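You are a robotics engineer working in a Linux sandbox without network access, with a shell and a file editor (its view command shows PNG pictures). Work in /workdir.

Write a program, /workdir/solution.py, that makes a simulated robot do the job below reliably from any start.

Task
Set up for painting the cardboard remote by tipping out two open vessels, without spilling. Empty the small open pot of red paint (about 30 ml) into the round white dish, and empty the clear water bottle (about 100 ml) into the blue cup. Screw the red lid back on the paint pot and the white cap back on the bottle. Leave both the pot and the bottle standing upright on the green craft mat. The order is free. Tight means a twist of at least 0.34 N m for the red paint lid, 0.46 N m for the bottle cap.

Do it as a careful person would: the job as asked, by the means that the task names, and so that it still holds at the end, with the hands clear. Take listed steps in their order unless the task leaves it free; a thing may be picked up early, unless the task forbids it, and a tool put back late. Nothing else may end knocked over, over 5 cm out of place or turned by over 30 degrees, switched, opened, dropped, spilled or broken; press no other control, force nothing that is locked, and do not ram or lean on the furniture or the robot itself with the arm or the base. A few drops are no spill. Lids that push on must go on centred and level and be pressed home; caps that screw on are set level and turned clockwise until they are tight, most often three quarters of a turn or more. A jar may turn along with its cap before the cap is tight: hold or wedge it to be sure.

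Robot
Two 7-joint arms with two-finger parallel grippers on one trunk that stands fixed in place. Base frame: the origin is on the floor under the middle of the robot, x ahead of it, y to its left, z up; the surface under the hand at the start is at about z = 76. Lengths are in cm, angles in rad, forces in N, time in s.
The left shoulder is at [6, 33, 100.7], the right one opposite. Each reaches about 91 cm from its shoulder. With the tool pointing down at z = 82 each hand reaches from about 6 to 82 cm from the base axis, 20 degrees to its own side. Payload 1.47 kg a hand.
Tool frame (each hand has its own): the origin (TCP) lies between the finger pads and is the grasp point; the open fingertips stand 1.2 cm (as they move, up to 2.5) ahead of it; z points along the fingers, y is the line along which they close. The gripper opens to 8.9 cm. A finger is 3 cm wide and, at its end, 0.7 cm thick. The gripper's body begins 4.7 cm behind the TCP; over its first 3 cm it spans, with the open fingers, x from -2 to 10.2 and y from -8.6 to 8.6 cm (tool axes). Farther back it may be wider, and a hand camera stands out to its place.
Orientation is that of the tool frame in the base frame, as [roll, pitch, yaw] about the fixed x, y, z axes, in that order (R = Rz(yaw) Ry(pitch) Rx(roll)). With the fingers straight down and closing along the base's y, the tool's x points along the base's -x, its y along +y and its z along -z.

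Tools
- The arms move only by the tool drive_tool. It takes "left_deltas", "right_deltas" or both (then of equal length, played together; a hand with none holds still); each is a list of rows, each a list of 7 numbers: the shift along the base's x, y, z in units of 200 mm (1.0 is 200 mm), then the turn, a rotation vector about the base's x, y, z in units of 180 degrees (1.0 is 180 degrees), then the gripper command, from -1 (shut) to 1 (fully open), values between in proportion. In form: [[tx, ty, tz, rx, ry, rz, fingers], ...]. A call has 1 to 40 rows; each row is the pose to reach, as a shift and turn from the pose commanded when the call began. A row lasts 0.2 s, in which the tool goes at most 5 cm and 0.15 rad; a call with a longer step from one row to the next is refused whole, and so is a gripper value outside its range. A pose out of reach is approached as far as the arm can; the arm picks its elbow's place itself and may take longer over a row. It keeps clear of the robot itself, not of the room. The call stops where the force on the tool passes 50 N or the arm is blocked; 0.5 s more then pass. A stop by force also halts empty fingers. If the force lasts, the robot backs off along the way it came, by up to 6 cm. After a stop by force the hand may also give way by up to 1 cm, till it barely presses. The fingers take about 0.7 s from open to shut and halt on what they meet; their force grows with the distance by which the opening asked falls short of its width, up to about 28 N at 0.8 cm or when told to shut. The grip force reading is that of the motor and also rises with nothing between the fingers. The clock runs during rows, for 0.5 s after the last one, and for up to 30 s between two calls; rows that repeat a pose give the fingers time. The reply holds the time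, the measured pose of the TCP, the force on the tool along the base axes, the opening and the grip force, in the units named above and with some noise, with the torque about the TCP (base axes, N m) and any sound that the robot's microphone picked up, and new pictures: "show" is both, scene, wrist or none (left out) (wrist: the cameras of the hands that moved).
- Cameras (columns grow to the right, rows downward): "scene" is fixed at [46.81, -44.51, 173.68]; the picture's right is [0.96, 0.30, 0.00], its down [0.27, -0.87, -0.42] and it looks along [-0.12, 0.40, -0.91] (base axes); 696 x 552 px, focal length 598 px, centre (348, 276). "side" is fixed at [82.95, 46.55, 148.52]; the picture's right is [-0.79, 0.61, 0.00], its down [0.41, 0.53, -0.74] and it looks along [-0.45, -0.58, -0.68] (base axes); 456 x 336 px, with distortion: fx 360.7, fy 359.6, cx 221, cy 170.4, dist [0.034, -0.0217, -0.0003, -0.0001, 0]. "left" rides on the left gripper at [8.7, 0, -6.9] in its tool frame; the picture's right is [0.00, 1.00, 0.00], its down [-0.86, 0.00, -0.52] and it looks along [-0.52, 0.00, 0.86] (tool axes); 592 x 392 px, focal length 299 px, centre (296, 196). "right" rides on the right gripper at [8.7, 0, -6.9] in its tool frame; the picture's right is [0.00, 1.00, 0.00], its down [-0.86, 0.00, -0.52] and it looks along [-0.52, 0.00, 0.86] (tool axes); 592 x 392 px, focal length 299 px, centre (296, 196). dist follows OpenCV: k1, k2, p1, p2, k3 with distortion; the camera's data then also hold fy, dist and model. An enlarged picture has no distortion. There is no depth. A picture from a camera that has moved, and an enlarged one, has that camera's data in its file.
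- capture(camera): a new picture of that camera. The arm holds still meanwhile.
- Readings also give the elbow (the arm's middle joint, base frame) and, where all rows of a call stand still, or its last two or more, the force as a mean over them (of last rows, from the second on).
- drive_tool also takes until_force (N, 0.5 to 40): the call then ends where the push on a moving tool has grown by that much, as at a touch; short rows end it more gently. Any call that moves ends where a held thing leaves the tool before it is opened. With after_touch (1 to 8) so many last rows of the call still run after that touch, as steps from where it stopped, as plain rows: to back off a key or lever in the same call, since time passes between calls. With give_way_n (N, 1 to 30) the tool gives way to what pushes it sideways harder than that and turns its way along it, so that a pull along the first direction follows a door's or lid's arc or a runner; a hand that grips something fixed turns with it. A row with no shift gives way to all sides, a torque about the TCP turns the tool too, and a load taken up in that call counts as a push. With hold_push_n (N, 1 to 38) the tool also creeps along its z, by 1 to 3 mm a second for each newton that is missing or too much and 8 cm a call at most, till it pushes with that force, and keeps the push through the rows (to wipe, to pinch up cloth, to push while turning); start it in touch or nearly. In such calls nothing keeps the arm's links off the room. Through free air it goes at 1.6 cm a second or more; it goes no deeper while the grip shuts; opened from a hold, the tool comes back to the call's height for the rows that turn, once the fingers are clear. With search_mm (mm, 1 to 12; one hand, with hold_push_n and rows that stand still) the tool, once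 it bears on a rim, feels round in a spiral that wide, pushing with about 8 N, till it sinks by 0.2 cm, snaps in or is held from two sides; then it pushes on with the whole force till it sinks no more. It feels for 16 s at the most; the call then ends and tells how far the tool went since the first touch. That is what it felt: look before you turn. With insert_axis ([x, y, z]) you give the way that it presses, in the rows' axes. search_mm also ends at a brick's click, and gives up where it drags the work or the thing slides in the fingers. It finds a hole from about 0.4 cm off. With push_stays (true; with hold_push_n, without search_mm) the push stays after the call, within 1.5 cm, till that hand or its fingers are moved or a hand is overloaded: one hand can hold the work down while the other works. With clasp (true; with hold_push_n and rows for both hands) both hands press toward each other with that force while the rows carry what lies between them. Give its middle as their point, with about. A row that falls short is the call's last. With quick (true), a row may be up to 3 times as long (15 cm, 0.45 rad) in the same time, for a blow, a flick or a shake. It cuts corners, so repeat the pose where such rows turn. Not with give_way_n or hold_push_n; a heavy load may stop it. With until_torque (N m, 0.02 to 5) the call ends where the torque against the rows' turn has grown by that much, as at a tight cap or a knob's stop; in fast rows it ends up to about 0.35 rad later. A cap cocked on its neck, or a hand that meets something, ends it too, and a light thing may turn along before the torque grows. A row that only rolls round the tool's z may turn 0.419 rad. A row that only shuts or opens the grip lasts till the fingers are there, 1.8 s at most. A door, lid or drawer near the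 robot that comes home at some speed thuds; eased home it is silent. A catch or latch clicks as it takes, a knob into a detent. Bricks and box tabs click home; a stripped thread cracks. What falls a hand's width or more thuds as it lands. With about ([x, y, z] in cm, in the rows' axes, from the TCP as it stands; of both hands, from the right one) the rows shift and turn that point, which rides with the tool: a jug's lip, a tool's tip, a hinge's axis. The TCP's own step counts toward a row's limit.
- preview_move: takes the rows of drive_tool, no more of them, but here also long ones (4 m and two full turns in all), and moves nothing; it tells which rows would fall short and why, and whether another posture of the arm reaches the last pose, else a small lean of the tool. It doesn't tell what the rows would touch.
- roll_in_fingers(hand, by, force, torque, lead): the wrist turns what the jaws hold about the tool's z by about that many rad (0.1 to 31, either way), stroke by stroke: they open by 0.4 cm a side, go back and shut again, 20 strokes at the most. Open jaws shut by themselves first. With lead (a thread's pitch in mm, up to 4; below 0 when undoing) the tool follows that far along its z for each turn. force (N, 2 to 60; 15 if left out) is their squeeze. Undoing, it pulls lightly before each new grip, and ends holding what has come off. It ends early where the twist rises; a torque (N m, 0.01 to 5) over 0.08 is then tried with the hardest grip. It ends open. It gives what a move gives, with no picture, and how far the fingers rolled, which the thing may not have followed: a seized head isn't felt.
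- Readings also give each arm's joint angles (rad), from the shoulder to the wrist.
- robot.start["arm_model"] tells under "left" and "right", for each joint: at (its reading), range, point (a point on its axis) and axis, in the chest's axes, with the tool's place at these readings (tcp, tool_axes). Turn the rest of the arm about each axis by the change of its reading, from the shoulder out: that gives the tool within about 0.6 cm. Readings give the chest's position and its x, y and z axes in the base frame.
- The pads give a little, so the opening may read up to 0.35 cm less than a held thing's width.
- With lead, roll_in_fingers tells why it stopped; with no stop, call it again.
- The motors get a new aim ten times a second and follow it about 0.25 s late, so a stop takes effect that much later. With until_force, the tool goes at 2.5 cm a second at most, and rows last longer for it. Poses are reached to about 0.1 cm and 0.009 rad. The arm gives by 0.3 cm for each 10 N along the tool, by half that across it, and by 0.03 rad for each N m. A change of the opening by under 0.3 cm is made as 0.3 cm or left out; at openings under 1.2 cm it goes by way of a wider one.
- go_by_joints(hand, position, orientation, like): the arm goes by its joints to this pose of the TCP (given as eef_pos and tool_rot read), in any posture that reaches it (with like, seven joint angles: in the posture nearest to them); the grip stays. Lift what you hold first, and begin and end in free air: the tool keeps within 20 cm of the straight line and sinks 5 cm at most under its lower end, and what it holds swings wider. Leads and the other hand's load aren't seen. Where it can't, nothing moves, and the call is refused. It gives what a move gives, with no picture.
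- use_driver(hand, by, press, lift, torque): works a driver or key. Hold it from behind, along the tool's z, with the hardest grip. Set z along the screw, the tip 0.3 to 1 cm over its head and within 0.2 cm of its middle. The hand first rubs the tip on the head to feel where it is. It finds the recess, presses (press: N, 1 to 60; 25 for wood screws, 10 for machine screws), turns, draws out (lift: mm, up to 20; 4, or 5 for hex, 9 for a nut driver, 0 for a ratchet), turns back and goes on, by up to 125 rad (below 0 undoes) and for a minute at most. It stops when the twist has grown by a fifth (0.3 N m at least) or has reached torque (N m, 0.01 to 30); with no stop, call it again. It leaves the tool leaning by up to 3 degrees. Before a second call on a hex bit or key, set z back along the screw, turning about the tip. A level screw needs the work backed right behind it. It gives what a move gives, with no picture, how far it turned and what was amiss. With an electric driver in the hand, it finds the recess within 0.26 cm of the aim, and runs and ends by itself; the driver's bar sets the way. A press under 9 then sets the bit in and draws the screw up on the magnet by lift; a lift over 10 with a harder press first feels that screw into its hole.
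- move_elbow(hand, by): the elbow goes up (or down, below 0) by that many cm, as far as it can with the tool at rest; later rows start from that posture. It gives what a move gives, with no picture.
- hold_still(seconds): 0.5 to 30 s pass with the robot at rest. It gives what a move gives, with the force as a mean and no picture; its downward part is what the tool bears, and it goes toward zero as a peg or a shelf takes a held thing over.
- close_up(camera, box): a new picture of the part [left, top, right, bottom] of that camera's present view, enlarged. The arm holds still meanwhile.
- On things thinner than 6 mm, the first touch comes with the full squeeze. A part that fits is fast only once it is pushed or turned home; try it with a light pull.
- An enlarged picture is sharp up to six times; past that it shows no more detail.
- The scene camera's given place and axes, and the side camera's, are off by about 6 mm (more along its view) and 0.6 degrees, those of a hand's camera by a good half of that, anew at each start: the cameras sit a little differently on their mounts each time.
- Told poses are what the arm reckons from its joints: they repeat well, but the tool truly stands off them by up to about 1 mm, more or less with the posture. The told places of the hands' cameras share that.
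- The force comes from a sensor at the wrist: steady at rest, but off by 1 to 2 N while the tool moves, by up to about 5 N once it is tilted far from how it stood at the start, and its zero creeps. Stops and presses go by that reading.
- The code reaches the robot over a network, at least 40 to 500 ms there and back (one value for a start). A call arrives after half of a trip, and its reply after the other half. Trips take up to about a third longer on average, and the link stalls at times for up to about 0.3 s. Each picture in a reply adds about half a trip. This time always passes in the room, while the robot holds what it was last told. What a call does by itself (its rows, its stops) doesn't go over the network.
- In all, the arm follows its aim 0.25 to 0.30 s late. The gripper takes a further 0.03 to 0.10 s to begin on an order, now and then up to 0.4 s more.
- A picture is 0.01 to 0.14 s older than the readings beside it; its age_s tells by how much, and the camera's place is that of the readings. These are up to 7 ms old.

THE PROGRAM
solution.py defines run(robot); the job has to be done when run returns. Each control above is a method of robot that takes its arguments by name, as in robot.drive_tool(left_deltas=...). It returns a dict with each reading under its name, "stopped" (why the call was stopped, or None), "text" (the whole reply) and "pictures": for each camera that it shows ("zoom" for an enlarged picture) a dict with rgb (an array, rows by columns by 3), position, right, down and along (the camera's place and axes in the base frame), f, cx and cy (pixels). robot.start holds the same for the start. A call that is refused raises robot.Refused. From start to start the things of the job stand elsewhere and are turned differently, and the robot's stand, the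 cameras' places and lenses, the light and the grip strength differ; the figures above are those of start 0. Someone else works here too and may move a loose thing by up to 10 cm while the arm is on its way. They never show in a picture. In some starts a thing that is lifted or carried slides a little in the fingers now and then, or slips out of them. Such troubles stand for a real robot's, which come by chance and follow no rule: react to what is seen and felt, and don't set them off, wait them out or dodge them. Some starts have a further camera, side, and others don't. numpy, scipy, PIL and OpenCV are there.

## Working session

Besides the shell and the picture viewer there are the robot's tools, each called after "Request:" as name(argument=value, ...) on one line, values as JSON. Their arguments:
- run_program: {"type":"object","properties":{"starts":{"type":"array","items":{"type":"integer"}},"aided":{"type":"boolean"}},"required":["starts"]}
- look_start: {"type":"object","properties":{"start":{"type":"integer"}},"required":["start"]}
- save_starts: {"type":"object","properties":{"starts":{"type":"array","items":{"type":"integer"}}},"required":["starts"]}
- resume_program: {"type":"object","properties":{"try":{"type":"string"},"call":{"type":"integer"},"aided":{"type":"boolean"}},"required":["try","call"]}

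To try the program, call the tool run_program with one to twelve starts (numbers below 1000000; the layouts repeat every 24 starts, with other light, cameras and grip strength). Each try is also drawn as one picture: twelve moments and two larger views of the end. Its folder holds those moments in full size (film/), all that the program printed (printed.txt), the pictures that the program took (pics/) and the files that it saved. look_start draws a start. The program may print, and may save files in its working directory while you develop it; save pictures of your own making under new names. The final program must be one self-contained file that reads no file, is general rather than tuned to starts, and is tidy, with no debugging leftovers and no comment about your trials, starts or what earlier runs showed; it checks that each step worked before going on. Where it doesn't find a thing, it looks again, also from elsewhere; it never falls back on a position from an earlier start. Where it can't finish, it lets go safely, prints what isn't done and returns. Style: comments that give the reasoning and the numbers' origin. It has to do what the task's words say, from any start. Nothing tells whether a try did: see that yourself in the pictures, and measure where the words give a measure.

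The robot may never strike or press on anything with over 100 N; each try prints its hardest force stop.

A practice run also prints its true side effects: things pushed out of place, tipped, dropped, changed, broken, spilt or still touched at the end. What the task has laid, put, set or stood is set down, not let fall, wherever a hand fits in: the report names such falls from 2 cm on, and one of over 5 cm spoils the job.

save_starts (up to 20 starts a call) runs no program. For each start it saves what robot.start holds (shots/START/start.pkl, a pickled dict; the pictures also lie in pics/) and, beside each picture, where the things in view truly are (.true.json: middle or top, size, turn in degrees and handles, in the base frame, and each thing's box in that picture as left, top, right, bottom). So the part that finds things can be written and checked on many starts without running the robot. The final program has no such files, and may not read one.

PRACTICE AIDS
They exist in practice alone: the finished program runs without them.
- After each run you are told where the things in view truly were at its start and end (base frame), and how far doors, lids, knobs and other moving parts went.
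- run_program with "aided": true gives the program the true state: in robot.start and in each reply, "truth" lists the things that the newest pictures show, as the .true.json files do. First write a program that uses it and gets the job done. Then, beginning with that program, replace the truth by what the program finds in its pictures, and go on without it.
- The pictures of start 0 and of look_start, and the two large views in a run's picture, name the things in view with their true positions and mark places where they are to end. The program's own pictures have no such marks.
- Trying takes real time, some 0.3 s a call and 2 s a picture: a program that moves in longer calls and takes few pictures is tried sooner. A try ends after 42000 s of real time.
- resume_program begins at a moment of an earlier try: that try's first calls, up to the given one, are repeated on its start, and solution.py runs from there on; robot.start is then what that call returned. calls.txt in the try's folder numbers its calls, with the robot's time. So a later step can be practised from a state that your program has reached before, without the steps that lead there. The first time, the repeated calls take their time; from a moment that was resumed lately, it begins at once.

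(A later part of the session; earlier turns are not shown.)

```bash
cd /workdir && cat src/50_plan.py src/90_run.py
```

```text
# ---------------------------------------------------------------------------------------------
# Planning

# grip, hold: how the pouring hand and the holding hand have the vessel. The box under a hand
#   reaches the table unless the low pot is taken at 37 degrees. At that pitch the camera is over
#   the mouth, so for tightening the pot is lifted (`lifts`) and held level.
# spout: where the liquid leaves, round the rim from the side that faces away from the hand; for
#   the pot that is clear of the fingers.
# flows, tilt: the tilts at which it may begin to run, and at which the shoulder has drained.
# short: how far short of the receiver's middle the lip stays at 80 and at 120 degrees of tilt,
#   since water leaves in an arc.
# twist: what the task calls tight, in N m.
Vessel = namedtuple('Vessel', 'name cap receiver side grip hold lifts mouth spout flows tilt short twist')
POT = Vessel('pot', 'lid', 'dish', 'left', gripped('pot', 2.6, 0.3, 37 * DEG),
             gripped('pot', 1.9, 0.9, 5 * DEG), (4.8, 8, 11, 14), 1.9, 40 * DEG,
             50 * DEG, 140 * DEG, (0.6, 0.0), 0.34)
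BOTTLE = Vessel('bottle', 'cap', 'cup', 'right', gripped('bottle', 8, 0.6, 8 * DEG),
                gripped('bottle', 7, 0.9, 8 * DEG), (0, 4, 9), 1.5, 76 * DEG,
                72 * DEG, 135 * DEG, (1.6, 0.6), 0.46)
# Caps are taken from above, with the fingertips 0.17 cm over their lower edge.
CAPS = {'lid': gripped('lid', 0, 2.5, DOWN), 'cap': gripped('cap', 0, 2.6, DOWN)}

BACK = 10.0                   # a side grasp begins this far back, with the fingers clear of the thing
LOOK = 9.5                    # from this far over a rim, the camera sees all of it past a held cap
TRAVEL = 99.5                 # a hand that points down clears the bottle at this height, cap and all
GOOD, USABLE = 0.8, 0.25      # marks of a plan; 1 is 2 cm of room and easy joints, 0 is none
# The arms' columns and the pole between them, as x, y, radius, top.
STAND = [(6, 33, 8, 107), (6, -33, 8, 107), (-2, 0, 5, 200)]
# Postures from which the solver reaches the different ways to hold a hand level.
SEEDS = np.array([[swing, 0, elbow, 1.8, forearm, 1.2, -1] for swing in (-0.6, 0.4)
                  for elbow in (0, -0.8) for forearm in (-2, 0, 1, 2)])
Reach = namedtuple('Reach', 'mark key q_above q')


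def post_distance(points, x, y, radius, top):
    beside = np.hypot(points[..., 0] - x, points[..., 1] - y) - radius
    return np.hypot(np.maximum(beside, 0), np.maximum(points[..., 2] - top, 0))


def above(keys):
    """Where a side grasp begins and ends."""
    return moved(keys, back=BACK, z=HIGH)


class Planner:
    """Tries many ways to make a move with one arm, and marks them."""

    def __init__(self, hand, scene, *without):
        self.hand, self.arm, self.scene = hand, hand.arm, scene
        self.posts = scene.posts(*without)
        self.other = scene.hands[OTHER[hand.name]].balls()

    def room(self, q, on_tool):
        """The least distance from the arm to anything, for each posture."""
        middles, radii = self.arm.balls(q, on_tool)
        height = middles[..., 2] - TABLE
        # Links keep 2.5 cm more off the table; fingers and loads may come right down to it.
        room = height - np.where(radii >= 4, radii + 2.5, np.minimum(radii, 1.3) - 3)
        clutter = lookup(self.scene.clutter, middles[..., :2])
        room = np.minimum(room, np.hypot(clutter, np.maximum(height - 3.2, 0)) - radii + 0.5)
        for post in self.posts:
            room = np.minimum(room, post_distance(middles, *post) - radii)
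        outer, size = middles[:, 9:], radii[9:]              # from the middle of the forearm on
        rooms = [room] + [post_distance(outer, *post) - size for post in STAND]
        rooms += [np.linalg.norm(outer - middles[:, [i]], axis=2) - size - radii[i] - 1 for i in (0, 1)]
        low, high = middles.min((0, 1)), middles.max((0, 1))
        for middle, radius in zip(*self.other):
            if np.linalg.norm(middle - np.clip(middle, low, high)) < radius + 9:
                # The two hands' small parts have to work within a centimetre of each other.
                grace = 1.7 * (np.minimum(radii, radius) < 2.5)
                rooms.append(np.linalg.norm(middles - middle, axis=2) - radii - radius + grace)
        return np.min([room.min(1) for room in rooms], 0)

    def mark(self, q, paths, on_tool):
        """The marks of paths that begin at q, and the postures along them."""
        postures, error = self.arm.follow(q, paths)
        marks = 1 - error / 0.02
        reached = marks > 0
        if reached.any():
            flat = postures[reached].reshape(-1, 7)
            each = np.minimum(self.room(flat, on_tool) / 2, self.arm.ease(flat))
            marks[reached] = np.minimum(marks[reached], each.reshape(reached.sum(), -1).min(1))
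        return marks, postures

    def side_grasps(self, load, foot, count):
        """The best ways to swing above a thing, come down beside it and slide the fingers round it."""
        keys = standing(load, foot, -SIDE[self.hand.name] * np.arange(-60, 200, 10) * DEG)
        keys, seeds = pairs(keys, SEEDS)
        q, error = self.arm.solve(seeds, above(keys))
        paths = route(above(keys), (moved(keys, back=BACK), 6), (keys, 4))
        marks, postures = self.mark(q, paths, hand_balls(OPEN))
        marks = np.minimum(marks, 1 - error / 0.02) - 0.01 * np.abs(q - self.hand.q).sum(1)
        best = np.argsort(-marks)[:120]
        swings = route(self.hand.q, (q[best], 10)).reshape(-1, 7)
        marks = np.minimum(marks[best], self.room(swings, hand_balls(OPEN)).reshape(-1, 10).min(1) / 4)
        order = np.argsort(-marks)[:count]
        return [Reach(marks[i], keys[j], q[j], postures[j, -1]) for i, j in zip(order, best[order])]

    def carry(self, q, starts, load, sequels):
        """Marks and paths to carry a load to the sequels' first keys and go through them.

        What slips should fall little, so the lowest height is taken that clears what is in the
        way: only flat things, the dish, the cup or the bottle.
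        """
        marks, paths = np.full(len(sequels), -np.inf), None
        for clearance in (2.5, 5.5, 11, 19.5):
            z = standing(load, (TABLE + clearance) * UP, 0)[2]
            first, last = (moved(k, z=np.maximum(k[..., 2], z)) for k in (starts, sequels[:, 0]))
            tried = np.concatenate([route(starts, (first, 2), (last, 8), (sequels[:, 0], 2)), sequels], 1)
            marked = self.mark(q, tried, laden_hand(load))[0] - 0.02 * (clearance - 2.5)
            paths = tried if paths is None else np.where((marked > marks)[:, None, None], tried, paths)
            marks = np.maximum(marks, marked)
            if marks.max() > GOOD:
                break
        return marks, paths

    def delivery(self, foot):
        """The mark and the path to stand the hand's load at `foot`, so that the hand gets out again."""
        hand = self.hand
        ends = standing(hand.load, foot, hand.key[3] + np.arange(-130, 131, 10) * DEG)
        marks, paths = self.carry(hand.q, hand.key, hand.load, ends[:, None])
        if hand.load.pitch < DOWN:
            q = self.arm.follow(hand.q, paths)[0][:, -1]
            way_out = route(ends, (moved(ends, back=BACK), 4), (above(ends), 5))
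            marks = np.minimum(marks, self.mark(q, way_out, hand_balls(OPEN))[0])
        best = np.argmax(marks - 0.02 * np.abs(ends[:, 3] - hand.key[3]))
        return marks[best], paths[best]

    def tippings(self, vessel, load):
        """Paths that tip the vessel about its lip over the receiver, and how far the liquid falls."""
        headings, sides = pairs(-SIDE[self.hand.name] * np.arange(-20, 175, 15) * DEG, np.array([-1, 1]))
        tilts = np.linspace(1e-3, vessel.tilt, 19)[:, None]
        axis = upright_axis(load.pitch)
        spout = np.cos(vessel.spout) * upright_axis(load.pitch - DOWN) + [0, np.sin(vessel.spout), 0]
        up = np.cos(tilts) * axis - np.sin(tilts) * spout
        keys = np.zeros((len(headings), len(tilts), 6))
        keys[..., 3], keys[..., 4] = headings[:, None], np.arcsin(-up[:, 2])
        keys[..., 5] = sides[:, None] * np.arctan2(-up[:, 1], up[:, 0])
        tools = frames(keys)
        out = unit(tools @ axis * [1, 1, 0])
        lip = (tools @ (load.foot + SHAPES[vessel.name].height * axis)
               + vessel.mouth * (out * np.cos(tilts) - UP * np.sin(tilts)))
        shape, foot = SHAPES[vessel.receiver], self.scene.foot(vessel.receiver)
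        rim = foot + shape.height * UP
        # The vessel begins beside the receiver, where it can stay low and hides nothing.
        short = np.interp(tilts, [0, vessel.flows - 10 * DEG, 80 * DEG, 120 * DEG],
                          [shape.radius + 4, vessel.short[0], *vessel.short])
        keys[..., :3] = rim + 1.5 * UP - short * out - lip
        # Raise each key till hand and vessel clear the table, the receiver and its neighbours.
        balls = laden_hand(load)
        middles, radii = keys[..., None, :3] + balls[:, :3] @ tools.swapaxes(-1, -2), balls[:, 3]
        needed = TABLE + radii + np.where(radii >= 4, 4.6, 1.3) + 0 * middles[..., 2]
        tops = [(np.hypot(middles[..., 0] - x, middles[..., 1] - y) - radius, top, margin)
                for x, y, radius, top, margin in [(*rim[:2], shape.radius, rim[2], 1.0)]
                + [(*post, 2.2) for post in self.posts]]
        for beside, top, margin in tops + [(lookup(self.scene.clutter, middles[..., :2]), TABLE + 3.2, 1.7)]:
            over = (radii + margin) ** 2 - np.maximum(beside, 0) ** 2
            needed = np.maximum(needed, (over > 0) * (top + np.sqrt(np.abs(over))))
        z = keys[..., 2] + np.maximum((needed - middles[..., 2]).max(-1), 0)
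        steps = np.arange(len(tilts))
        keys[..., 2] = (z[:, None] - 1.2 * np.abs(steps[:, None] - steps)).max(-1)    # no jerks
        flowing = tilts[:, 0] > vessel.flows
        return keys, (keys[..., 2] + lip[..., 2] - rim[2])[:, flowing].max(1)

    def pour(self, vessel, load, reaches):
        """The best pair of a grasp and a tipping: its mark, the grasp, the carry and the tipping."""
        tippings, falls = self.tippings(vessel, load)
        i, j = pairs(np.arange(len(reaches)), np.arange(len(tippings)))
        marks, starts, _, q = (np.array(column)[i] for column in zip(*reaches))
        costs = 0.03 * (falls[j] - falls.min()) + 0.03 * np.abs(starts[:, 3] - tippings[j, 0, 3])
        carried, paths = self.carry(q, starts, load, tippings[j, ::2])
        marks = np.minimum(marks, carried) - costs
        best = np.argmax(marks)
        return marks[best], reaches[i[best]], paths[best, :12], tippings[j[best]]

    def wound_back(self, keys):
        """Keys of a hand that points down, turned as far anticlockwise as its last joint allows."""
        q = self.arm.follow(self.hand.q, route(self.hand.key, (keys, 8)))[0][0, -1, 6]
        clockwise = self.arm.axes[6] @ self.arm.tool[:, 2] > 0
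        return moved(keys, turn=(q - self.arm.low[6] if clockwise else self.arm.high[6] - q) - 0.25)

    def top_grasp(self, load, foot, gap):
        """The mark, two opposite looks at a thing, and the turn for which its grasp has room."""
        headings, heights, turns = (a.ravel() for a in np.meshgrid(
            np.arange(-165, 166, 15) * DEG, [5, 12, 20], [np.pi / 2, 0]))
        inward = -np.copysign(1, headings)
        grasps = standing(load, foot, headings)
        second = moved(grasps, z=np.minimum(grasps[:, 2] + heights, TRAVEL))
        first = moved(second, turn=inward * np.pi)
        paths = route(self.hand.key, (moved(first, z=TRAVEL), 8), (first, 3), (second, 10),
                      (grasps, 4), (moved(grasps, turn=inward * turns), 5))
        marks = self.mark(self.hand.q, paths, hand_balls(gap))[0] - 0.01 * heights
        best = np.argmax(marks + 0.2 * turns - 0.01 * np.abs(first[:, 3] - self.hand.key[3]))
        return marks[best], first[best], second[best], (inward * turns)[best]


def plan_take(vessel, hand, scene, full):
    """The mark and the reach for taking a vessel; a full one so that it can be tipped out."""
    reaches = Planner(hand, scene, vessel.name).side_grasps(vessel.grip, scene.foot(vessel.name), 24)
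    if not full:
        return reaches[0].mark, reaches[0]
    return Planner(hand, scene, vessel.name, vessel.receiver).pour(vessel, vessel.grip, reaches)[:2]


def capping_spot(vessel, hand, scene):
    """The way to a place on the mat where the hand can stand the vessel and both can close it.

    Places on the vessel's own side and near the robot come first, which leaves room for the other.
    """
    top, holder = scene.hands[vessel.side], scene.hands[OTHER[vessel.side]]
    spots = GRID[::2, ::2][scene.mat[::2, ::2] > SHAPES[vessel.name].radius + 1.2]
    if not len(spots):
        raise Trouble('the mat was not found')
    # The capping hand comes down and makes a whole turn; its last joint's limits are left out here.
    planner = Planner(top, scene, vessel.name)
    low = standing(CAPS[vessel.cap], scene.on_floor(spots) + (SHAPES[vessel.name].height - 1.3) * UP,
                   np.zeros(len(spots)))
    circle = arc_points([(8.7, -6.9, ALL), (6.3, -5.8, ALL)])[:, :3]
    turning = np.vstack([hand_balls(6), np.column_stack([circle, np.full(len(circle), 2)])])
    if hand is not top:
        planner.other = ([], [])
    high = moved(low, z=max(TRAVEL, TABLE + MAT + RIMS[vessel.name][0][1] + LOOK))
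    marks, postures = planner.mark(top.q_home, route(top.home, (high, 8), (low, 4)), turning)
    liking = 0.01 * SIDE[vessel.side] * spots[:, 1] - 0.006 * spots[:, 0]
    if vessel.cap in scene.places:           # the hand will need room round the cap, too
        liking += 0.04 * np.minimum(np.linalg.norm(spots - scene.places[vessel.cap], axis=1), 15)
    liking -= liking.max()
    best = -np.inf, None
    for _ in range(14):
        i = np.argmax(marks + liking)
        if marks[i] + liking[i] < best[0] + 0.15 or marks[i] <= 0:
            break
        carried, path = Planner(hand, scene).delivery(scene.on_floor(spots[i]))
        mark = min(marks[i], carried, plan_hold(vessel, holder, scene, low[i], postures[i, -1])[0])
        print('plan spot', spots[i], marks[i], carried, mark)
        if mark > 0 and mark + liking[i] > best[0]:
            best = mark + liking[i], path
        marks[np.linalg.norm(spots - spots[i], axis=1) < 2 + 3 * (1 - max(mark, 0))] = 0
    if best[1] is None:
        raise Trouble(f'there is no room on the mat to close the {vessel.name}')
    return best[1]


def plan_hold(vessel, holder, scene, top_key, top_q):
    """The mark, the lift and the holder's reach for a vessel whose cap is gripped at `top_key`."""
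    top, planner = scene.hands[vessel.side], Planner(holder, scene, vessel.name, vessel.cap)
    best = -np.inf, None, None
    for lift in vessel.lifts:
        q, error = top.arm.solve(top_q, moved(top_key, up=lift)[None], 12)
        if error[0] > 0.01 or best[0] > GOOD - 0.15:
            break
        # The capping hand's camera will face away from the holder, so only its core counts.
        core = np.array([ball for ball in hand_balls(5) if ball[3] > 2.2])
        middles, radii = top.arm.balls(q, core)
        planner.other = middles[0], radii
        reach = planner.side_grasps(vessel.hold, scene.on_floor(top_key[:2]) + lift * UP, 1)[0]
        mark = reach.mark - 0.02 * (lift - vessel.lifts[0])
        if mark > best[0]:
            best = mark, lift, reach
    return best


def run(robot):
    job = Job(robot)
    job.work()
    print('Not done: ' + '; '.join(job.undone()) + '.' if job.undone() else 'All done.')
```

```bash
cd /workdir && cat src/60_job.py | head -420
```

```text
# ---------------------------------------------------------------------------------------------
# The job

LEAD = 0.3 / (2 * np.pi)      # how far a cap sinks for each rad


def cap_height(vessel):
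    """The height of the lower edge of a cap that is screwed on."""
    return SHAPES['shut ' + vessel.name].height - SHAPES[vessel.cap].height


class Job:
    def __init__(self, robot):
        self.link = Link(robot)
        self.hands = {name: Hand(self.link, name) for name in SIDE}
        self.scene = Scene(self.link, self.hands)
        self.emptied, self.capped, self.tight = set(), set(), set()
        self.mishaps = {'pot': 0, 'bottle': 0}
        self.bias = None                     # how far off its true place a hand's camera sees the load

    def work(self):
        """Every round begins with empty hands and a fresh survey, the last one only to check."""
        for hand in self.hands.values():
            hand.drive(moved(hand.key, z=HIGH), np.array([*hand.home[:3], *hand.key[3:]]))
        for _ in range(10):
            vessel = None
            try:
                self.clear_hands()
                self.scene.survey()
                if not self.undone():
                    return
                for vessel in sorted((POT, BOTTLE), key=lambda v: self.mishaps[v.name] // 2):
                    self.finish(vessel)
            except Trouble as trouble:
                print(f'Looking again: {trouble}.')
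                if vessel:
                    self.mishaps[vessel.name] += 1

    def undone(self):
        return [f'the {name} is not {state}' for name in self.mishaps for state, done in (
            ('emptied', name in self.emptied), ('closed tight', name in self.tight),
            ('upright on the mat', name in self.scene.places and self.scene.on_mat(name))) if not done]

    def finish(self, vessel):
        for name in (vessel.name, vessel.cap, vessel.receiver):
            if name in self.scene.shapes and name not in self.scene.places:
                raise Trouble(f'the {name} was not found')
        if vessel.name not in self.emptied or not self.scene.on_mat(vessel.name):
            hand = self.take_from_side(vessel)
            if vessel.name not in self.emptied:
                self.pour(hand, vessel)
            self.follow_slide(hand)
            self.deliver(hand, capping_spot(vessel, hand, self.scene))
        top = self.hands[vessel.side]
        if vessel.name not in self.capped:
            self.take_from_above(top, CAPS[vessel.cap], vessel.cap)
            self.put_cap_on(top, vessel)
        if vessel.name not in self.tight:
            if not top.load:
                self.take_from_above(top, CAPS[vessel.cap], vessel.name, cap_height(vessel))
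            self.tighten(top, vessel)

    def clear_hands(self):
        """Put back what is still held and draw both hands back, level ones first."""
        for hand in sorted(self.hands.values(), key=lambda h: h.key[4]):
            load = hand.load
            if load and load.name not in self.scene.shapes:      # a cap, with its vessel on it
                vessel = POT if load.name == POT.cap else BOTTLE
                foot = self.scene.foot(vessel.name)[2] + cap_height(vessel)
                hand.set_down(moved(hand.key, z=foot + load.foot[2]))
            elif load and not self.hands[OTHER[hand.name]].load:
                if abs(hand.key[5]) > 0.1:
                    hand.drive(moved(hand.key, up=5), np.array([*moved(hand.key, up=5)[:4], load.pitch, 0]))
                self.deliver(hand, Planner(hand, self.scene).delivery(self.scene.foot(load.name))[1])
            hand.withdraw()

    def deliver(self, hand, path):
        hand.drive(*path[:10], step=2.5, turn=0.1)
        hand.set_down(path[-1])
        self.scene.put(hand.load.name, hand.position + hand.tool @ hand.load.foot)
        hand.withdraw()

    def note_grip(self, hand):
        offsets, fit = self.scene.sight_load(hand, hand.load.foot)
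        self.bias = offsets[np.argmax(fit - 0.05 * np.linalg.norm(offsets, axis=1))]
        print('in hand', hand.load.name, self.bias, fit.max())

    def follow_slide(self, hand):
        """Bring the place of an upright load in the hand up to date. True if it has slid."""
        offsets, fit = self.scene.sight_load(hand, hand.load.foot + self.bias)
        # One camera tells distance poorly, so of two like fits the slide straight down is taken.
        aside = np.linalg.norm(np.cross(offsets, upright_axis(hand.load.pitch)), axis=1)
        best = np.argmax(fit - 0.1 * aside)
        print('in hand', hand.load.name, offsets[best], fit[best], fit[np.linalg.norm(offsets, axis=1) < 0.13].max())
        if fit[best] < 0.1 + 1.3 * fit[np.linalg.norm(offsets, axis=1) < 0.13].max():
            return False
        print('SLID')
        hand.load = hand.load._replace(foot=hand.load.foot + offsets[best] * [1, 0, 1])
        return True

    # -- pouring

    def take_from_side(self, vessel):
        """Take a vessel with its own hand, or with the other where that has clearly more room."""
        scene, full = self.scene, vessel.name not in self.emptied
        own, other = self.hands[vessel.side], self.hands[OTHER[vessel.side]]
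        for _ in range(4):
            hand, (mark, reach) = own, plan_take(vessel, own, scene, full)
            if mark < GOOD - 0.2:
                rival = plan_take(vessel, other, scene, full)
                if rival[0] > mark + 0.15:
                    hand, (mark, reach) = other, rival
            if mark < USABLE:
                raise Trouble(f'there is no way to take the {vessel.name} from the side')
            hand.swing(above(reach.key), reach.q_above)
            if not scene.changed(vessel.name):
                hand.drive(moved(reach.key, back=BACK))
                if not scene.changed(vessel.name):
                    key = standing(vessel.grip, scene.foot(vessel.name), reach.key[3])
                    hand.drive(moved(key, back=BACK - 2), key, step=1.5)
                    hand.grasp(vessel.grip)
                    self.note_grip(hand)
                    return hand
            hand.go_home()
        raise Trouble(f'the {vessel.name} does not stay in place')

    def pour(self, hand, vessel):
        for _ in range(5):
            here = Reach(1, hand.key, hand.q, hand.q)
            planner = Planner(hand, self.scene, vessel.receiver)
            mark, _, carry, tipping = planner.pour(vessel, hand.load, [here])
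            if mark < 0:
                raise Trouble(f'there is no way to tip the {vessel.name} over the {vessel.receiver}')
            hand.drive(*carry, step=2, turn=0.08)
            if not (self.follow_slide(hand) | self.scene.changed(vessel.receiver)):
                break
        else:
            raise Trouble(f'the {vessel.name} and the {vessel.receiver} do not stay in place')
        before = hand.feel(3)[0][2]
        dry = int(len(tipping) * vessel.flows / vessel.tilt)
        for _ in range(2):
            hand.drive(*tipping[:dry], step=1.5, turn=0.1)
            hand.drive(*tipping[dry:], step=1, turn=0.025)       # 7 degrees a second: a thin stream
            self.link.call('hold_still', seconds=4)
            hand.drive(*tipping[::-1], step=2)
            if self.drained(hand, hand.feel(3)[0][2] - before):
                break
        else:
            print(f'The {vessel.name} was tipped twice, but it is not certain that it is empty.')
        self.emptied.add(vessel.name)

    def drained(self, hand, lighter):
        """100 ml of water weigh 1 N. The paint is too light to feel, but the camera sees into the pot."""
        print('lighter', lighter)
        if hand.load.name == 'bottle':
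            return lighter > 0.4
        foot = hand.position + hand.tool @ hand.load.foot
        view = self.scene.close_up(hand, 'pot', foot)
        inside = foot + arc_points([(radius, 2, ALL) for radius in (0.6, 1.2, 1.8)])[None, :, :3]
        print('red', view.sample(view.colour('red'), view.project(inside)).mean())
        return view.sample(view.colour('red'), view.project(inside)).mean() < 0.4

    # -- closing

    def take_from_above(self, hand, load, name, height=0.0):
        """Grip a thing, or what sits on it at that height, centred to a few tenths of a millimetre."""
        scene, gap = self.scene, 2 * SHAPES[load.name].radius + 1.6
        for _ in range(4):
            planner = Planner(hand, scene, name)
            mark, first, second, turn = planner.top_grasp(load, scene.foot(name) + height * UP, gap)
            if mark < 0:
                raise Trouble(f'there is no way to take the {load.name} from above')
            hand.fingers(gap)
            hand.drive(moved(hand.key, z=max(hand.key[2], TRAVEL)), moved(first, z=TRAVEL), first)
            if scene.changed(name):
                continue
            foot = self.sight_twice(hand, load.name, scene.foot(name) + height * UP, second)
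            if foot is None:
                continue
            grasp = standing(load, foot, second[3])
            hand.drive(moved(grasp, up=3.5))
            if hand.drive(grasp, step=0.5, until_force=6):
                raise Trouble(f'the fingers met something on the way to the {load.name}')
            hand.grasp(load)
            if turn:                         # fingers centre a thing only between them: grip across
                foot = at_height((hand.position + hand.tool @ load.foot)[:2], foot[2])
                self.regrip(hand, grasp[3] + turn)
            hand.load = load._replace(foot=(foot - hand.position) @ hand.tool * [1, 0, 1])
            self.note_grip(hand)
            return
        raise Trouble(f'the {load.name} could not be made out from close by')

    def sight_twice(self, hand, name, foot, opposite):
        """A thing's foot as seen from here and half a turn on, which cancels the camera's error."""
        first, size, fit = self.scene.close_up(hand, name, foot).fit_rims(name, foot)
        hand.drive(opposite)
        second, other_size, other_fit = self.scene.close_up(hand, name, foot).fit_rims(name, foot)
        print('sight', name, foot, first, second, size, other_size, fit, other_fit)
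        if min(fit, other_fit) < 0.35 or np.linalg.norm(first - second) > 2.6:
            return None
        # A camera that is nearer than it is told to be enlarges the offset as much as the rims.
        under = at_height(opposite[:2], foot[2])
        return under + (first + second - 2 * under) / (size + other_size)

    def put_cap_on(self, hand, vessel):
        """Set the cap on the standing vessel and screw it down till the vessel turns along."""
        scene = self.scene
        for _ in range(3):
            foot = scene.foot(vessel.name)
            look = moved(standing(hand.load, foot, hand.key[3]), z=foot[2] + RIMS[vessel.name][0][1] + LOOK)
            planner = Planner(hand, scene)
            hand.drive(*planner.carry(hand.q, hand.key, hand.load, look[None, None])[1][0], step=2.5)
            wound = planner.wound_back(look)
            hand.drive(moved(wound, turn=-np.pi))
            if scene.changed(vessel.name):
                continue
            foot = self.sight_twice(hand, vessel.name, foot, wound)
            self.follow_slide(hand)
            if foot is not None:
                mouth = foot + SHAPES[vessel.name].height * UP
                if self.seat(hand, mouth) and self.screw_down(hand, vessel, mouth):
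                    break
            hand.drive(moved(hand.key, z=look[2]), step=1)
        else:
            raise Trouble(f'the {vessel.cap} does not go onto the {vessel.name}')
        self.capped.add(vessel.name)
        del scene.shapes[vessel.cap], scene.places[vessel.cap]
        scene.shapes[vessel.name] = SHAPES['shut ' + vessel.name]
        scene.put(vessel.name, hand.position)

    @staticmethod
    def seat(hand, mouth):
        """Get the cap over the neck, with half a millimetre of play. True if it went down on it.

        Rubbing or turning on the rim would tip the light vessel, so the cap only touches it. Where
        it lands on the rim it lifts off and tries beside, along a spiral out to 1.5 mm.
        """
        on_rim = standing(hand.load, mouth, hand.key[3])
        for n in range(15):
            key = on_rim + 0.04 * np.sqrt(n) * np.array([np.cos(2.4 * n), np.sin(2.4 * n), 0, 0, 0, 0])
            hand.drive(moved(key, up=1), moved(key, up=0.5), step=1.5)
            hand.drive(moved(key, up=-1.6), step=0.06, until_force=2.5)
            depth = on_rim[2] - hand.position[2]
            print('depth', depth)
            if depth > 0.3:
                return True
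            on_rim[2] -= min(depth, 0)
            hand.drive(moved(hand.key, up=0.5))
        return False

    @staticmethod
    def screw_down(hand, vessel, mouth):
        """Turn a seated cap as far as the wrist goes. One that has not sunk by then is turned off."""
        seated = hand.key
        hand.drive(moved(seated, turn=-320 * DEG), hold_push_n=8, until_torque=0.2)
        for _ in range(3):                   # take the push off; the arm gives 0.03 cm a newton
            push = hand.reading('contact_force')[2]
            if push > 1.5:
                hand.drive(moved(hand.key, up=0.035 * push))
        depth = mouth[2] + hand.load.foot[2] - hand.position[2]
        print('snug', depth, 'turned', (seated[3] - hand.key[3]) / DEG)
        if depth > 0.6 * (SHAPES[vessel.name].height - cap_height(vessel)):
            return True
        hand.drive(moved(seated, up=0.15))
        return False

    def tighten(self, top, vessel):
        """Twist the cap tight against the other hand, which holds the vessel."""
        scene, holder = self.scene, self.hands[OTHER[top.name]]
        mark, lift, reach = plan_hold(vessel, holder, scene, top.key, top.q)
        if mark < 0:
            raise Trouble(f'there is no way to hold the {vessel.name}')
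        # Strokes stay within 30 degrees of where the capping hand's narrow side faces the holder.
        limit = Planner(top, scene).wound_back(top.key)[3]
        facing = limit - 2.8 + wrapped(reach.key[3] - limit + 2.8)
        first, last = min(facing + 30 * DEG, limit + 0.15), max(facing - 30 * DEG, limit - 5.75)
        self.regrip(top, first)
        rest = top.key
        top.drive(moved(rest, up=lift), step=1.5)
        holder.swing(above(reach.key), reach.q_above)
        holder.drive(moved(reach.key, back=BACK))
        holder.drive(reach.key, step=1.5)
        holder.grasp(vessel.hold)
        slack, twists = top.feel()[1][2], [0]
        # Plain steps, read at rest: a stop by torque would overshoot and then turn the cap back.
        while twists[-1] < 1.4 * vessel.twist and sum(t > 1.1 * vessel.twist for t in twists) < 4:
            if len(twists) > 40:
                raise Trouble(f'the {vessel.cap} does not get tight')
            angle = np.clip((1.4 * vessel.twist - twists[-1]) / 2, 0.04, 0.12)
            if top.key[3] - angle < last:
                self.regrip(top, first)
            top.drive(moved(top.key, turn=-angle, up=-LEAD * angle), turn=0.05)
            twists.append(top.reading('torque')[2] - slack)
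        print('twists', np.array(twists), 'later', top.feel()[1][2] - slack, 'z', top.position[2] - lift, 'turned', first - top.key[3])
        self.tight.add(vessel.name)
        holder.let_go()
        top.set_down(moved(top.key, z=rest[2]))
        holder.go_home()
        top.withdraw()

    @staticmethod
    def regrip(hand, heading):
        load = hand.load
        hand.release(hand.gap + 1)
        hand.drive(moved(hand.key, turn=heading - hand.key[3]))
        hand.grasp(load)
```

```bash
cd /workdir; ls; ls runs | tail -30; cat mk.sh dbg.py lg.sh lr.sh
```

```text
an.py
base.py
build.sh
core.py
dbg.py
e1.py
e2.py
e3.py
e4.py
e5.py
e6.py
e7.py
e8.py
e9.py
ed.py
ev.py
exp_common.py
fake.py
grid.py
kin.py
layouts.json
lg.sh
log.txt
lr.sh
mk.sh
mont.py
ortho.py
ov.py
par.sh
pics
plan.py
prof.py
res.py
runs
shots
solution.py
spy.py
src
start0
study.py
t_c.py
t_det.py
t_hand.py
t_hold.py
t_pour.py
t_rim.py
t_rim2.py
tab.py
tmp
vt.py
013_start2
013_start3
013_start5
013_start9
014_start0
015_start0
016_start0
017_start25
018_start26
018_start27
019_start28
019_start29
019_start30
019_start31
019_start32
019_start33
020_start29
021_start29
022_start34
022_start35
022_start36
022_start37
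022_start38
022_start39
022_start40
022_start41
022_start42
022_start43
022_start44
022_start45
cat src/[1-8]*.py > core.py
if [ -n "$1" ]; then cat core.py spy.py $1 > solution.py; else cat core.py src/90_run.py > solution.py; fi
def run(robot):
    job=Job(Spy(robot))
    job.work(); print('undone',job.undone(),{k:int(v) for k,v in TM.items()},'cpu',int(time.process_time()))
# short log: sh lg.sh folder [pattern]
grep -v -E 'true |plan ' $1/log.txt | sed -E 's/^(#[0-9]+) [0-9]+s/\1/; s/ +/ /g; s/\[ /[/g; s/ \]/]/g; s/; the commanded pose is now the measured one//' | cut -c1-190
# log range: sh lr.sh folder from to
awk -v a=$2 -v b=$3 '{n=substr($1,2)+0} n>=a&&n<=b' $1/log.txt | sed -E 's/^(#[0-9]+) [0-9]+s/\1/; s/ +/ /g; s/\[ /[/g; s/ \]/]/g; s/; the commanded pose is now the measured one//' | grep -v 'plan spot' | cut -c1-150
```

```bash
cd /workdir && cat spy.py ev.py res.py e9.py vt.py grid.py
```

```text
import sys,time
np.set_printoptions(precision=2,suppress=True,linewidth=220)
NAMES={'pot':'red paint pot','lid':'red paint lid','dish':'mixing dish','bottle':'water bottle','cap':'bottle cap','cup':'brush water cup','mat':'green craft mat'}
LOG=open('log.txt','w'); N=[0]; TM={}; T0=time.time()
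def print(*a):
    LOG.write('#%d %ds '%(N[0],time.time()-T0)+' '.join(('%.2f'%x if isinstance(x,(float,np.floating)) else str(x)) for x in a)+'\n'); LOG.flush()
class Spy:
    def __init__(s,r):
        s.r=r; s.start=r.start; s.Refused=r.Refused; s.prev={}; s.T={}; s.note(r.start)
    def note(s,rep):
        for t in rep.get('truth',[]):
            k=[k for k in NAMES if NAMES[k]==t['name'] and 'centre' in t]
            if not k: continue
            k=k[0]; s.T[k]=t; c=np.array(t['centre']); st=('world',c,t['tilt'])
            for h in ('left','right'):
                p,R=np.array(rep[h+'_eef_pos']),Rotation.from_euler('xyz',rep[h+'_tool_rot']).as_matrix()
                if rep[h+'_grasp_force']>10 and np.linalg.norm(c-p)<3.5: st=(h,R.T@(c-p),t['tilt'])
            o=s.prev.get(k)
            if o is None or o[0]!=st[0] or np.linalg.norm(o[1]-st[1])>.25:
                if o is not None: print('   true',k,o[0],o[1],'->',st[0],st[1],'tilt',st[2],'yaw',t['yaw'])
                s.prev[k]=st
    def __getattr__(s,name):
        def f(**k):
            t=time.time(); rep=getattr(s.r,name)(**k); N[0]+=1; TM[name]=TM.get(name,0)+time.time()-t
            if 'left_eef_pos' in rep: s.note(rep)
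            if rep['stopped'] and 'as was asked' not in rep['stopped']: print('   STOP',rep['stopped'])
            for l in rep['text'].splitlines():
                if 'sound' in l or 'hear' in l: print('  ',l)
            return rep
        return f
def watch(cls,name,show):
    f=getattr(cls,name)
    def g(self,*a,**k):
        r=f(self,*a,**k); show(self,r,*a); return r
    setattr(cls,name,g)
def errs(sc):
    T=sc.link.robot.T
    return ' '.join('%s %.1f'%(k,np.linalg.norm(p-T[k]['centre'][:2])) if k in T else '%s %s'%(k,p.round(1)) for k,p in sc.places.items())
watch(Scene,'survey',lambda s,r:print('survey',errs(s),'mat area',int((s.mat>0).sum()*CELL**2),'real',int(time.time()-T0)))
watch(Scene,'changed',lambda s,r,w:print('changed',w,r,errs(s)) if r else 0)
watch(Planner,'pour',lambda s,r,*a:print('plan pour',r[0],'heads',r[1].key[3]/DEG,r[3][0,3]/DEG))
watch(Planner,'top_grasp',lambda s,r,*a:print('plan top',r[0],r[1]))
import sys,re,numpy as np
for f in sys.argv[1:]:
    for l in open(f+'/log.txt'):
        m=re.search(r'true (\w+) (\w+) \[(.*?)\] -> (\w+) \[(.*?)\]',l)
        if m and m[2]==m[4]:
            a,b=(np.array(m[i].split(),float) for i in (3,5))
            if (m[2]=='world' and np.linalg.norm((a-b)[:2])>1.2) or m[2]!='world': print(f[5:],re.sub(' +',' ',l.strip())[:130])
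        elif 'left the tool' in l or 'sound' in l: print(f[5:],l.strip()[:110])
AM={"left": {"at": [1.57237, -0.74264, -0.85067, 2.03837, -0.53285, 1.63555, -2.30453], "range": [[-3.05433, 3.05433], [-2.02458, 2.05949], [-3.05433, 3.05433], [-0.05236, 3.15905], [-3.05433, 3.05433], [-1.65806, 3.10669], [-3.05433, 3.05433]], "point": [[6.0, 33.0, 0.0], [6.0, 33.0, 0.0], [6.03, 52.81, 21.58], [9.97, 50.26, 23.93], [35.55, 27.9, 32.84], [35.55, 27.9, 32.84], [40.64, 22.25, 23.15]], "axis": [[0.0, 0.0, -1.0], [1.0, -0.0016, 0.0], [-0.0011, -0.6762, -0.7367], [0.6604, 0.5527, -0.5083], [-0.6698, 0.7396, -0.0661], [0.7413, 0.6712, -0.0017], [0.0004, 0.0021, 1.0]], "slides": [0, 0, 0, 0, 0, 0, 0], "tcp": [40.64, 22.22, 8.17], "tool_axes": [[-1.0, -0.0022, 0.0004], [-0.0022, 1.0, -0.0021], [-0.0004, -0.0021, -1.0]]}, "right": {"at": [1.56486, -0.58102, -0.88837, 2.00207, -0.44139, 1.53519, -2.36003], "range": [[-3.05433, 3.05433], [-2.02458, 2.05949], [-3.05433, 3.05433], [-0.05236, 3.15905], [-3.05433, 3.05433], [-1.65806, 3.10669], [-3.05433, 3.05433]], "point": [[6.0, -33.0, 0.0], [6.0, -33.0, 0.0], [5.9, -49.08, 24.49], [10.0, -46.34, 26.31], [36.79, -24.39, 32.12], [36.79, -24.39, 32.12], [42.19, -19.04, 22.42]], "axis": [[0.0, 0.0, 1.0], [-1.0, 0.0059, 0.0], [-0.0033, -0.5488, 0.8359], [-0.6268, 0.6525, 0.4259], [0.7092, 0.7042, -0.035], [-0.7046, 0.7096, -0.0012], [0.0013, -0.0004, -1.0]], "slides": [0, 0, 0, 0, 0, 0, 0], "tcp": [42.21, -19.04, 7.44], "tool_axes": [[-1.0, -0.0003, -0.0013], [-0.0003, 1.0, -0.0004], [0.0013, -0.0004, -1.0]]}}
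def resumed(robot):
    sp=Spy(robot); st=dict(robot.start); st.setdefault('arm_model',AM)
    if 'left_eef_pos' not in st or 'chest axes' not in st: st={**st,**sp.hold_still(seconds=0.5)}
    st['pictures']={c:sp.capture(camera=c)['pictures'][c] for c in ('scene','left','right')}
    sp.start=st; job=Job(sp)
    for h in job.hands.values():
        if h.reading('grasp_force')>10: h.order=-1.0
    return job
AM={"left": {"at": [1.57237, -0.74264, -0.85067, 2.03837, -0.53285, 1.63555, -2.30453], "range": [[-3.05433, 3.05433], [-2.02458, 2.05949], [-3.05433, 3.05433], [-0.05236, 3.15905], [-3.05433, 3.05433], [-1.65806, 3.10669], [-3.05433, 3.05433]], "point": [[6.0, 33.0, 0.0], [6.0, 33.0, 0.0], [6.03, 52.81, 21.58], [9.97, 50.26, 23.93], [35.55, 27.9, 32.84], [35.55, 27.9, 32.84], [40.64, 22.25, 23.15]], "axis": [[0.0, 0.0, -1.0], [1.0, -0.0016, 0.0], [-0.0011, -0.6762, -0.7367], [0.6604, 0.5527, -0.5083], [-0.6698, 0.7396, -0.0661], [0.7413, 0.6712, -0.0017], [0.0004, 0.0021, 1.0]], "slides": [0, 0, 0, 0, 0, 0, 0], "tcp": [40.64, 22.22, 8.17], "tool_axes": [[-1.0, -0.0022, 0.0004], [-0.0022, 1.0, -0.0021], [-0.0004, -0.0021, -1.0]]}, "right": {"at": [1.56486, -0.58102, -0.88837, 2.00207, -0.44139, 1.53519, -2.36003], "range": [[-3.05433, 3.05433], [-2.02458, 2.05949], [-3.05433, 3.05433], [-0.05236, 3.15905], [-3.05433, 3.05433], [-1.65806, 3.10669], [-3.05433, 3.05433]], "point": [[6.0, -33.0, 0.0], [6.0, -33.0, 0.0], [5.9, -49.08, 24.49], [10.0, -46.34, 26.31], [36.79, -24.39, 32.12], [36.79, -24.39, 32.12], [42.19, -19.04, 22.42]], "axis": [[0.0, 0.0, 1.0], [-1.0, 0.0059, 0.0], [-0.0033, -0.5488, 0.8359], [-0.6268, 0.6525, 0.4259], [0.7092, 0.7042, -0.035], [-0.7046, 0.7096, -0.0012], [0.0013, -0.0004, -1.0]], "slides": [0, 0, 0, 0, 0, 0, 0], "tcp": [42.21, -19.04, 7.44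], "tool_axes": [[-1.0, -0.0003, -0.0013], [-0.0003, 1.0, -0.0004], [0.0013, -0.0004, -1.0]]}}
def resumed(robot):
    sp=Spy(robot); st=dict(robot.start); st.setdefault('arm_model',AM)
    if 'left_eef_pos' not in st or 'chest axes' not in st: st={**st,**sp.hold_still(seconds=0.5)}
    st['pictures']={c:sp.capture(camera=c)['pictures'][c] for c in ('scene','left','right')}
    sp.start=st; job=Job(sp)
    for h in job.hands.values():
        if h.reading('grasp_force')>10: h.order=-1.0
    return job
def run(robot):
    job=resumed(robot); h=job.hands['right']; L=job.link
    h.load=CAPS['cap']; h.around=True
    print('q',h.q,h.key)
    o=L.call
    def call(c,**k):
        r=o(c,**k); print(c,len(k.get('right_deltas',[])),'t',L.now['t'],h.position,h.q,h.reading('contact_force'),[l for l in L.now['text'].splitlines() if ':' not in l[:22]][:3]); return r
    L.call=call
    mouth=np.array([64.11,2.31+.1,76.3+16.8])
    try:
        print('seat',job.seat(h,mouth))
        h.drive(moved(h.key,z=100.7),step=1)
    except Trouble as t: print('T',t,L.now['text'])
    L.call=o
    try:
        h.drive(moved(h.key,z=98),step=1)
    except Trouble as t: print('T',t)
    h.drive(moved(h.key,turn=-0.5)); hd=h.key[3]
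    print(L.robot.T['bottle'])
    for dx in (-.15,-.1,-.05,0,.05,.1,.15):
        for dy in (-.15,-.1,-.05,0,.05,.1,.15):
            k=standing(h.load,np.array([64.03+dx,2.22+dy,93.1]),hd)
            h.drive(moved(k,up=.5),step=1); t0=h.reading('torque'); f0=h.reading('contact_force'); p0=h.position
            st=h.drive(moved(k,up=-.3),step=.08,until_force=2.5)
            print('peck',dx,dy,st,p0[:2]-k[:2],h.position-k[:3],h.reading('contact_force')-f0,np.round((h.reading('torque')-t0)*100))
            h.drive(moved(h.key,z=k[2]+.5))
    print(L.robot.T['bottle'])
import json,numpy as np,cv2
from scipy import ndimage as ndi
np.set_printoptions(precision=3,suppress=True,linewidth=200)
def load(f):
    d={k:(np.array(v) if isinstance(v,list) else v) for k,v in json.load(open(f+'.json')).items()}
    d['rgb']=cv2.imread(f+'.png')[:,:,::-1].copy(); return d
def proj(pic,P):
    d=np.asarray(P,float)-pic['position']; z=d@pic['along']
    return np.stack([pic['cx']+pic['f']*(d@pic['right'])/z, pic['cy']+pic['f']*(d@pic['down'])/z],-1)
def samp(pic,P):
    uv=(proj(pic,P)-.5).astype(np.float32); return cv2.remap(pic['rgb'],uv[...,0],uv[...,1],cv2.INTER_LINEAR)
def rect(pic,c,half=3.5,res=.02):
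    a=np.arange(-half,half,res); X,Y=np.meshgrid(a,a,indexing='ij')
    return samp(pic,np.dstack([X+c[0],Y+c[1],X*0+c[2]]))
def polar(pic,c,r0,r1,res=.01,n=360):
    r=np.arange(r0,r1,res)[:,None]; t=np.arange(n)*2*np.pi/n
    return samp(pic,np.dstack([c[0]+r*np.cos(t),c[1]+r*np.sin(t),r*t*0+c[2]]))
def chan(rgb,kind):
    r,g,b=np.moveaxis(rgb.astype(np.float32)+8,-1,0)
    return np.log(r/g) if kind=='red' else np.log(r+g+b)
def fit(pic,c,r,kind,sign,arc=None,free=False,w=.4):
    c=np.array(c,float); az=np.arctan2(*(c-pic['position'])[1::-1])
    t=np.linspace(0,2*np.pi,180,endpoint=False) if arc is None else az+np.linspace(*arc,120)
    u=np.stack([np.cos(t),np.sin(t),0*t],1)
    for w in (w,.15,.08):
        d=np.arange(-w,w,.005); F=chan(samp(pic,c+(r+d)[:,None,None]*u),kind)
        G=sign*ndi.gaussian_filter1d(F,4,axis=0,order=1); e=d[G.argmax(0)]
        A=np.c_[u[:,:2],np.ones(len(u))] if free else u[:,:2]; wt=np.ones(len(e))
        for _ in range(12):
            x=np.linalg.lstsq(A*wt[:,None],e*wt,rcond=None)[0]; res=e-A@x; wt=1/np.sqrt(1+(res/.02)**2)
        c[:2]+=x[:2]; r+=x[2] if free else 0
    return c,round(r,3),round(np.median(abs(res)),4)
import sys,cv2,numpy as np,os
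out,cols,w=sys.argv[1],int(sys.argv[2]),int(sys.argv[3])
ims=[]
for f in sys.argv[4:]:
    im=cv2.imread(f); s=w/im.shape[1]
    im=cv2.resize(im,(w,int(im.shape[0]*s)),interpolation=cv2.INTER_AREA if s<1 else cv2.INTER_CUBIC)
    cv2.putText(im,os.path.basename(f)[:-4],(3,14),0,0.45,(0,255,255),1)
    ims.append(im)
H=max(i.shape[0] for i in ims)
ims=[np.pad(i,((0,H-i.shape[0]),(0,0),(0,0))) for i in ims]
while len(ims)%cols: ims.append(ims[0]*0)
cv2.imwrite(out,np.vstack([np.hstack(ims[i:i+cols]) for i in range(0,len(ims),cols)]))
```

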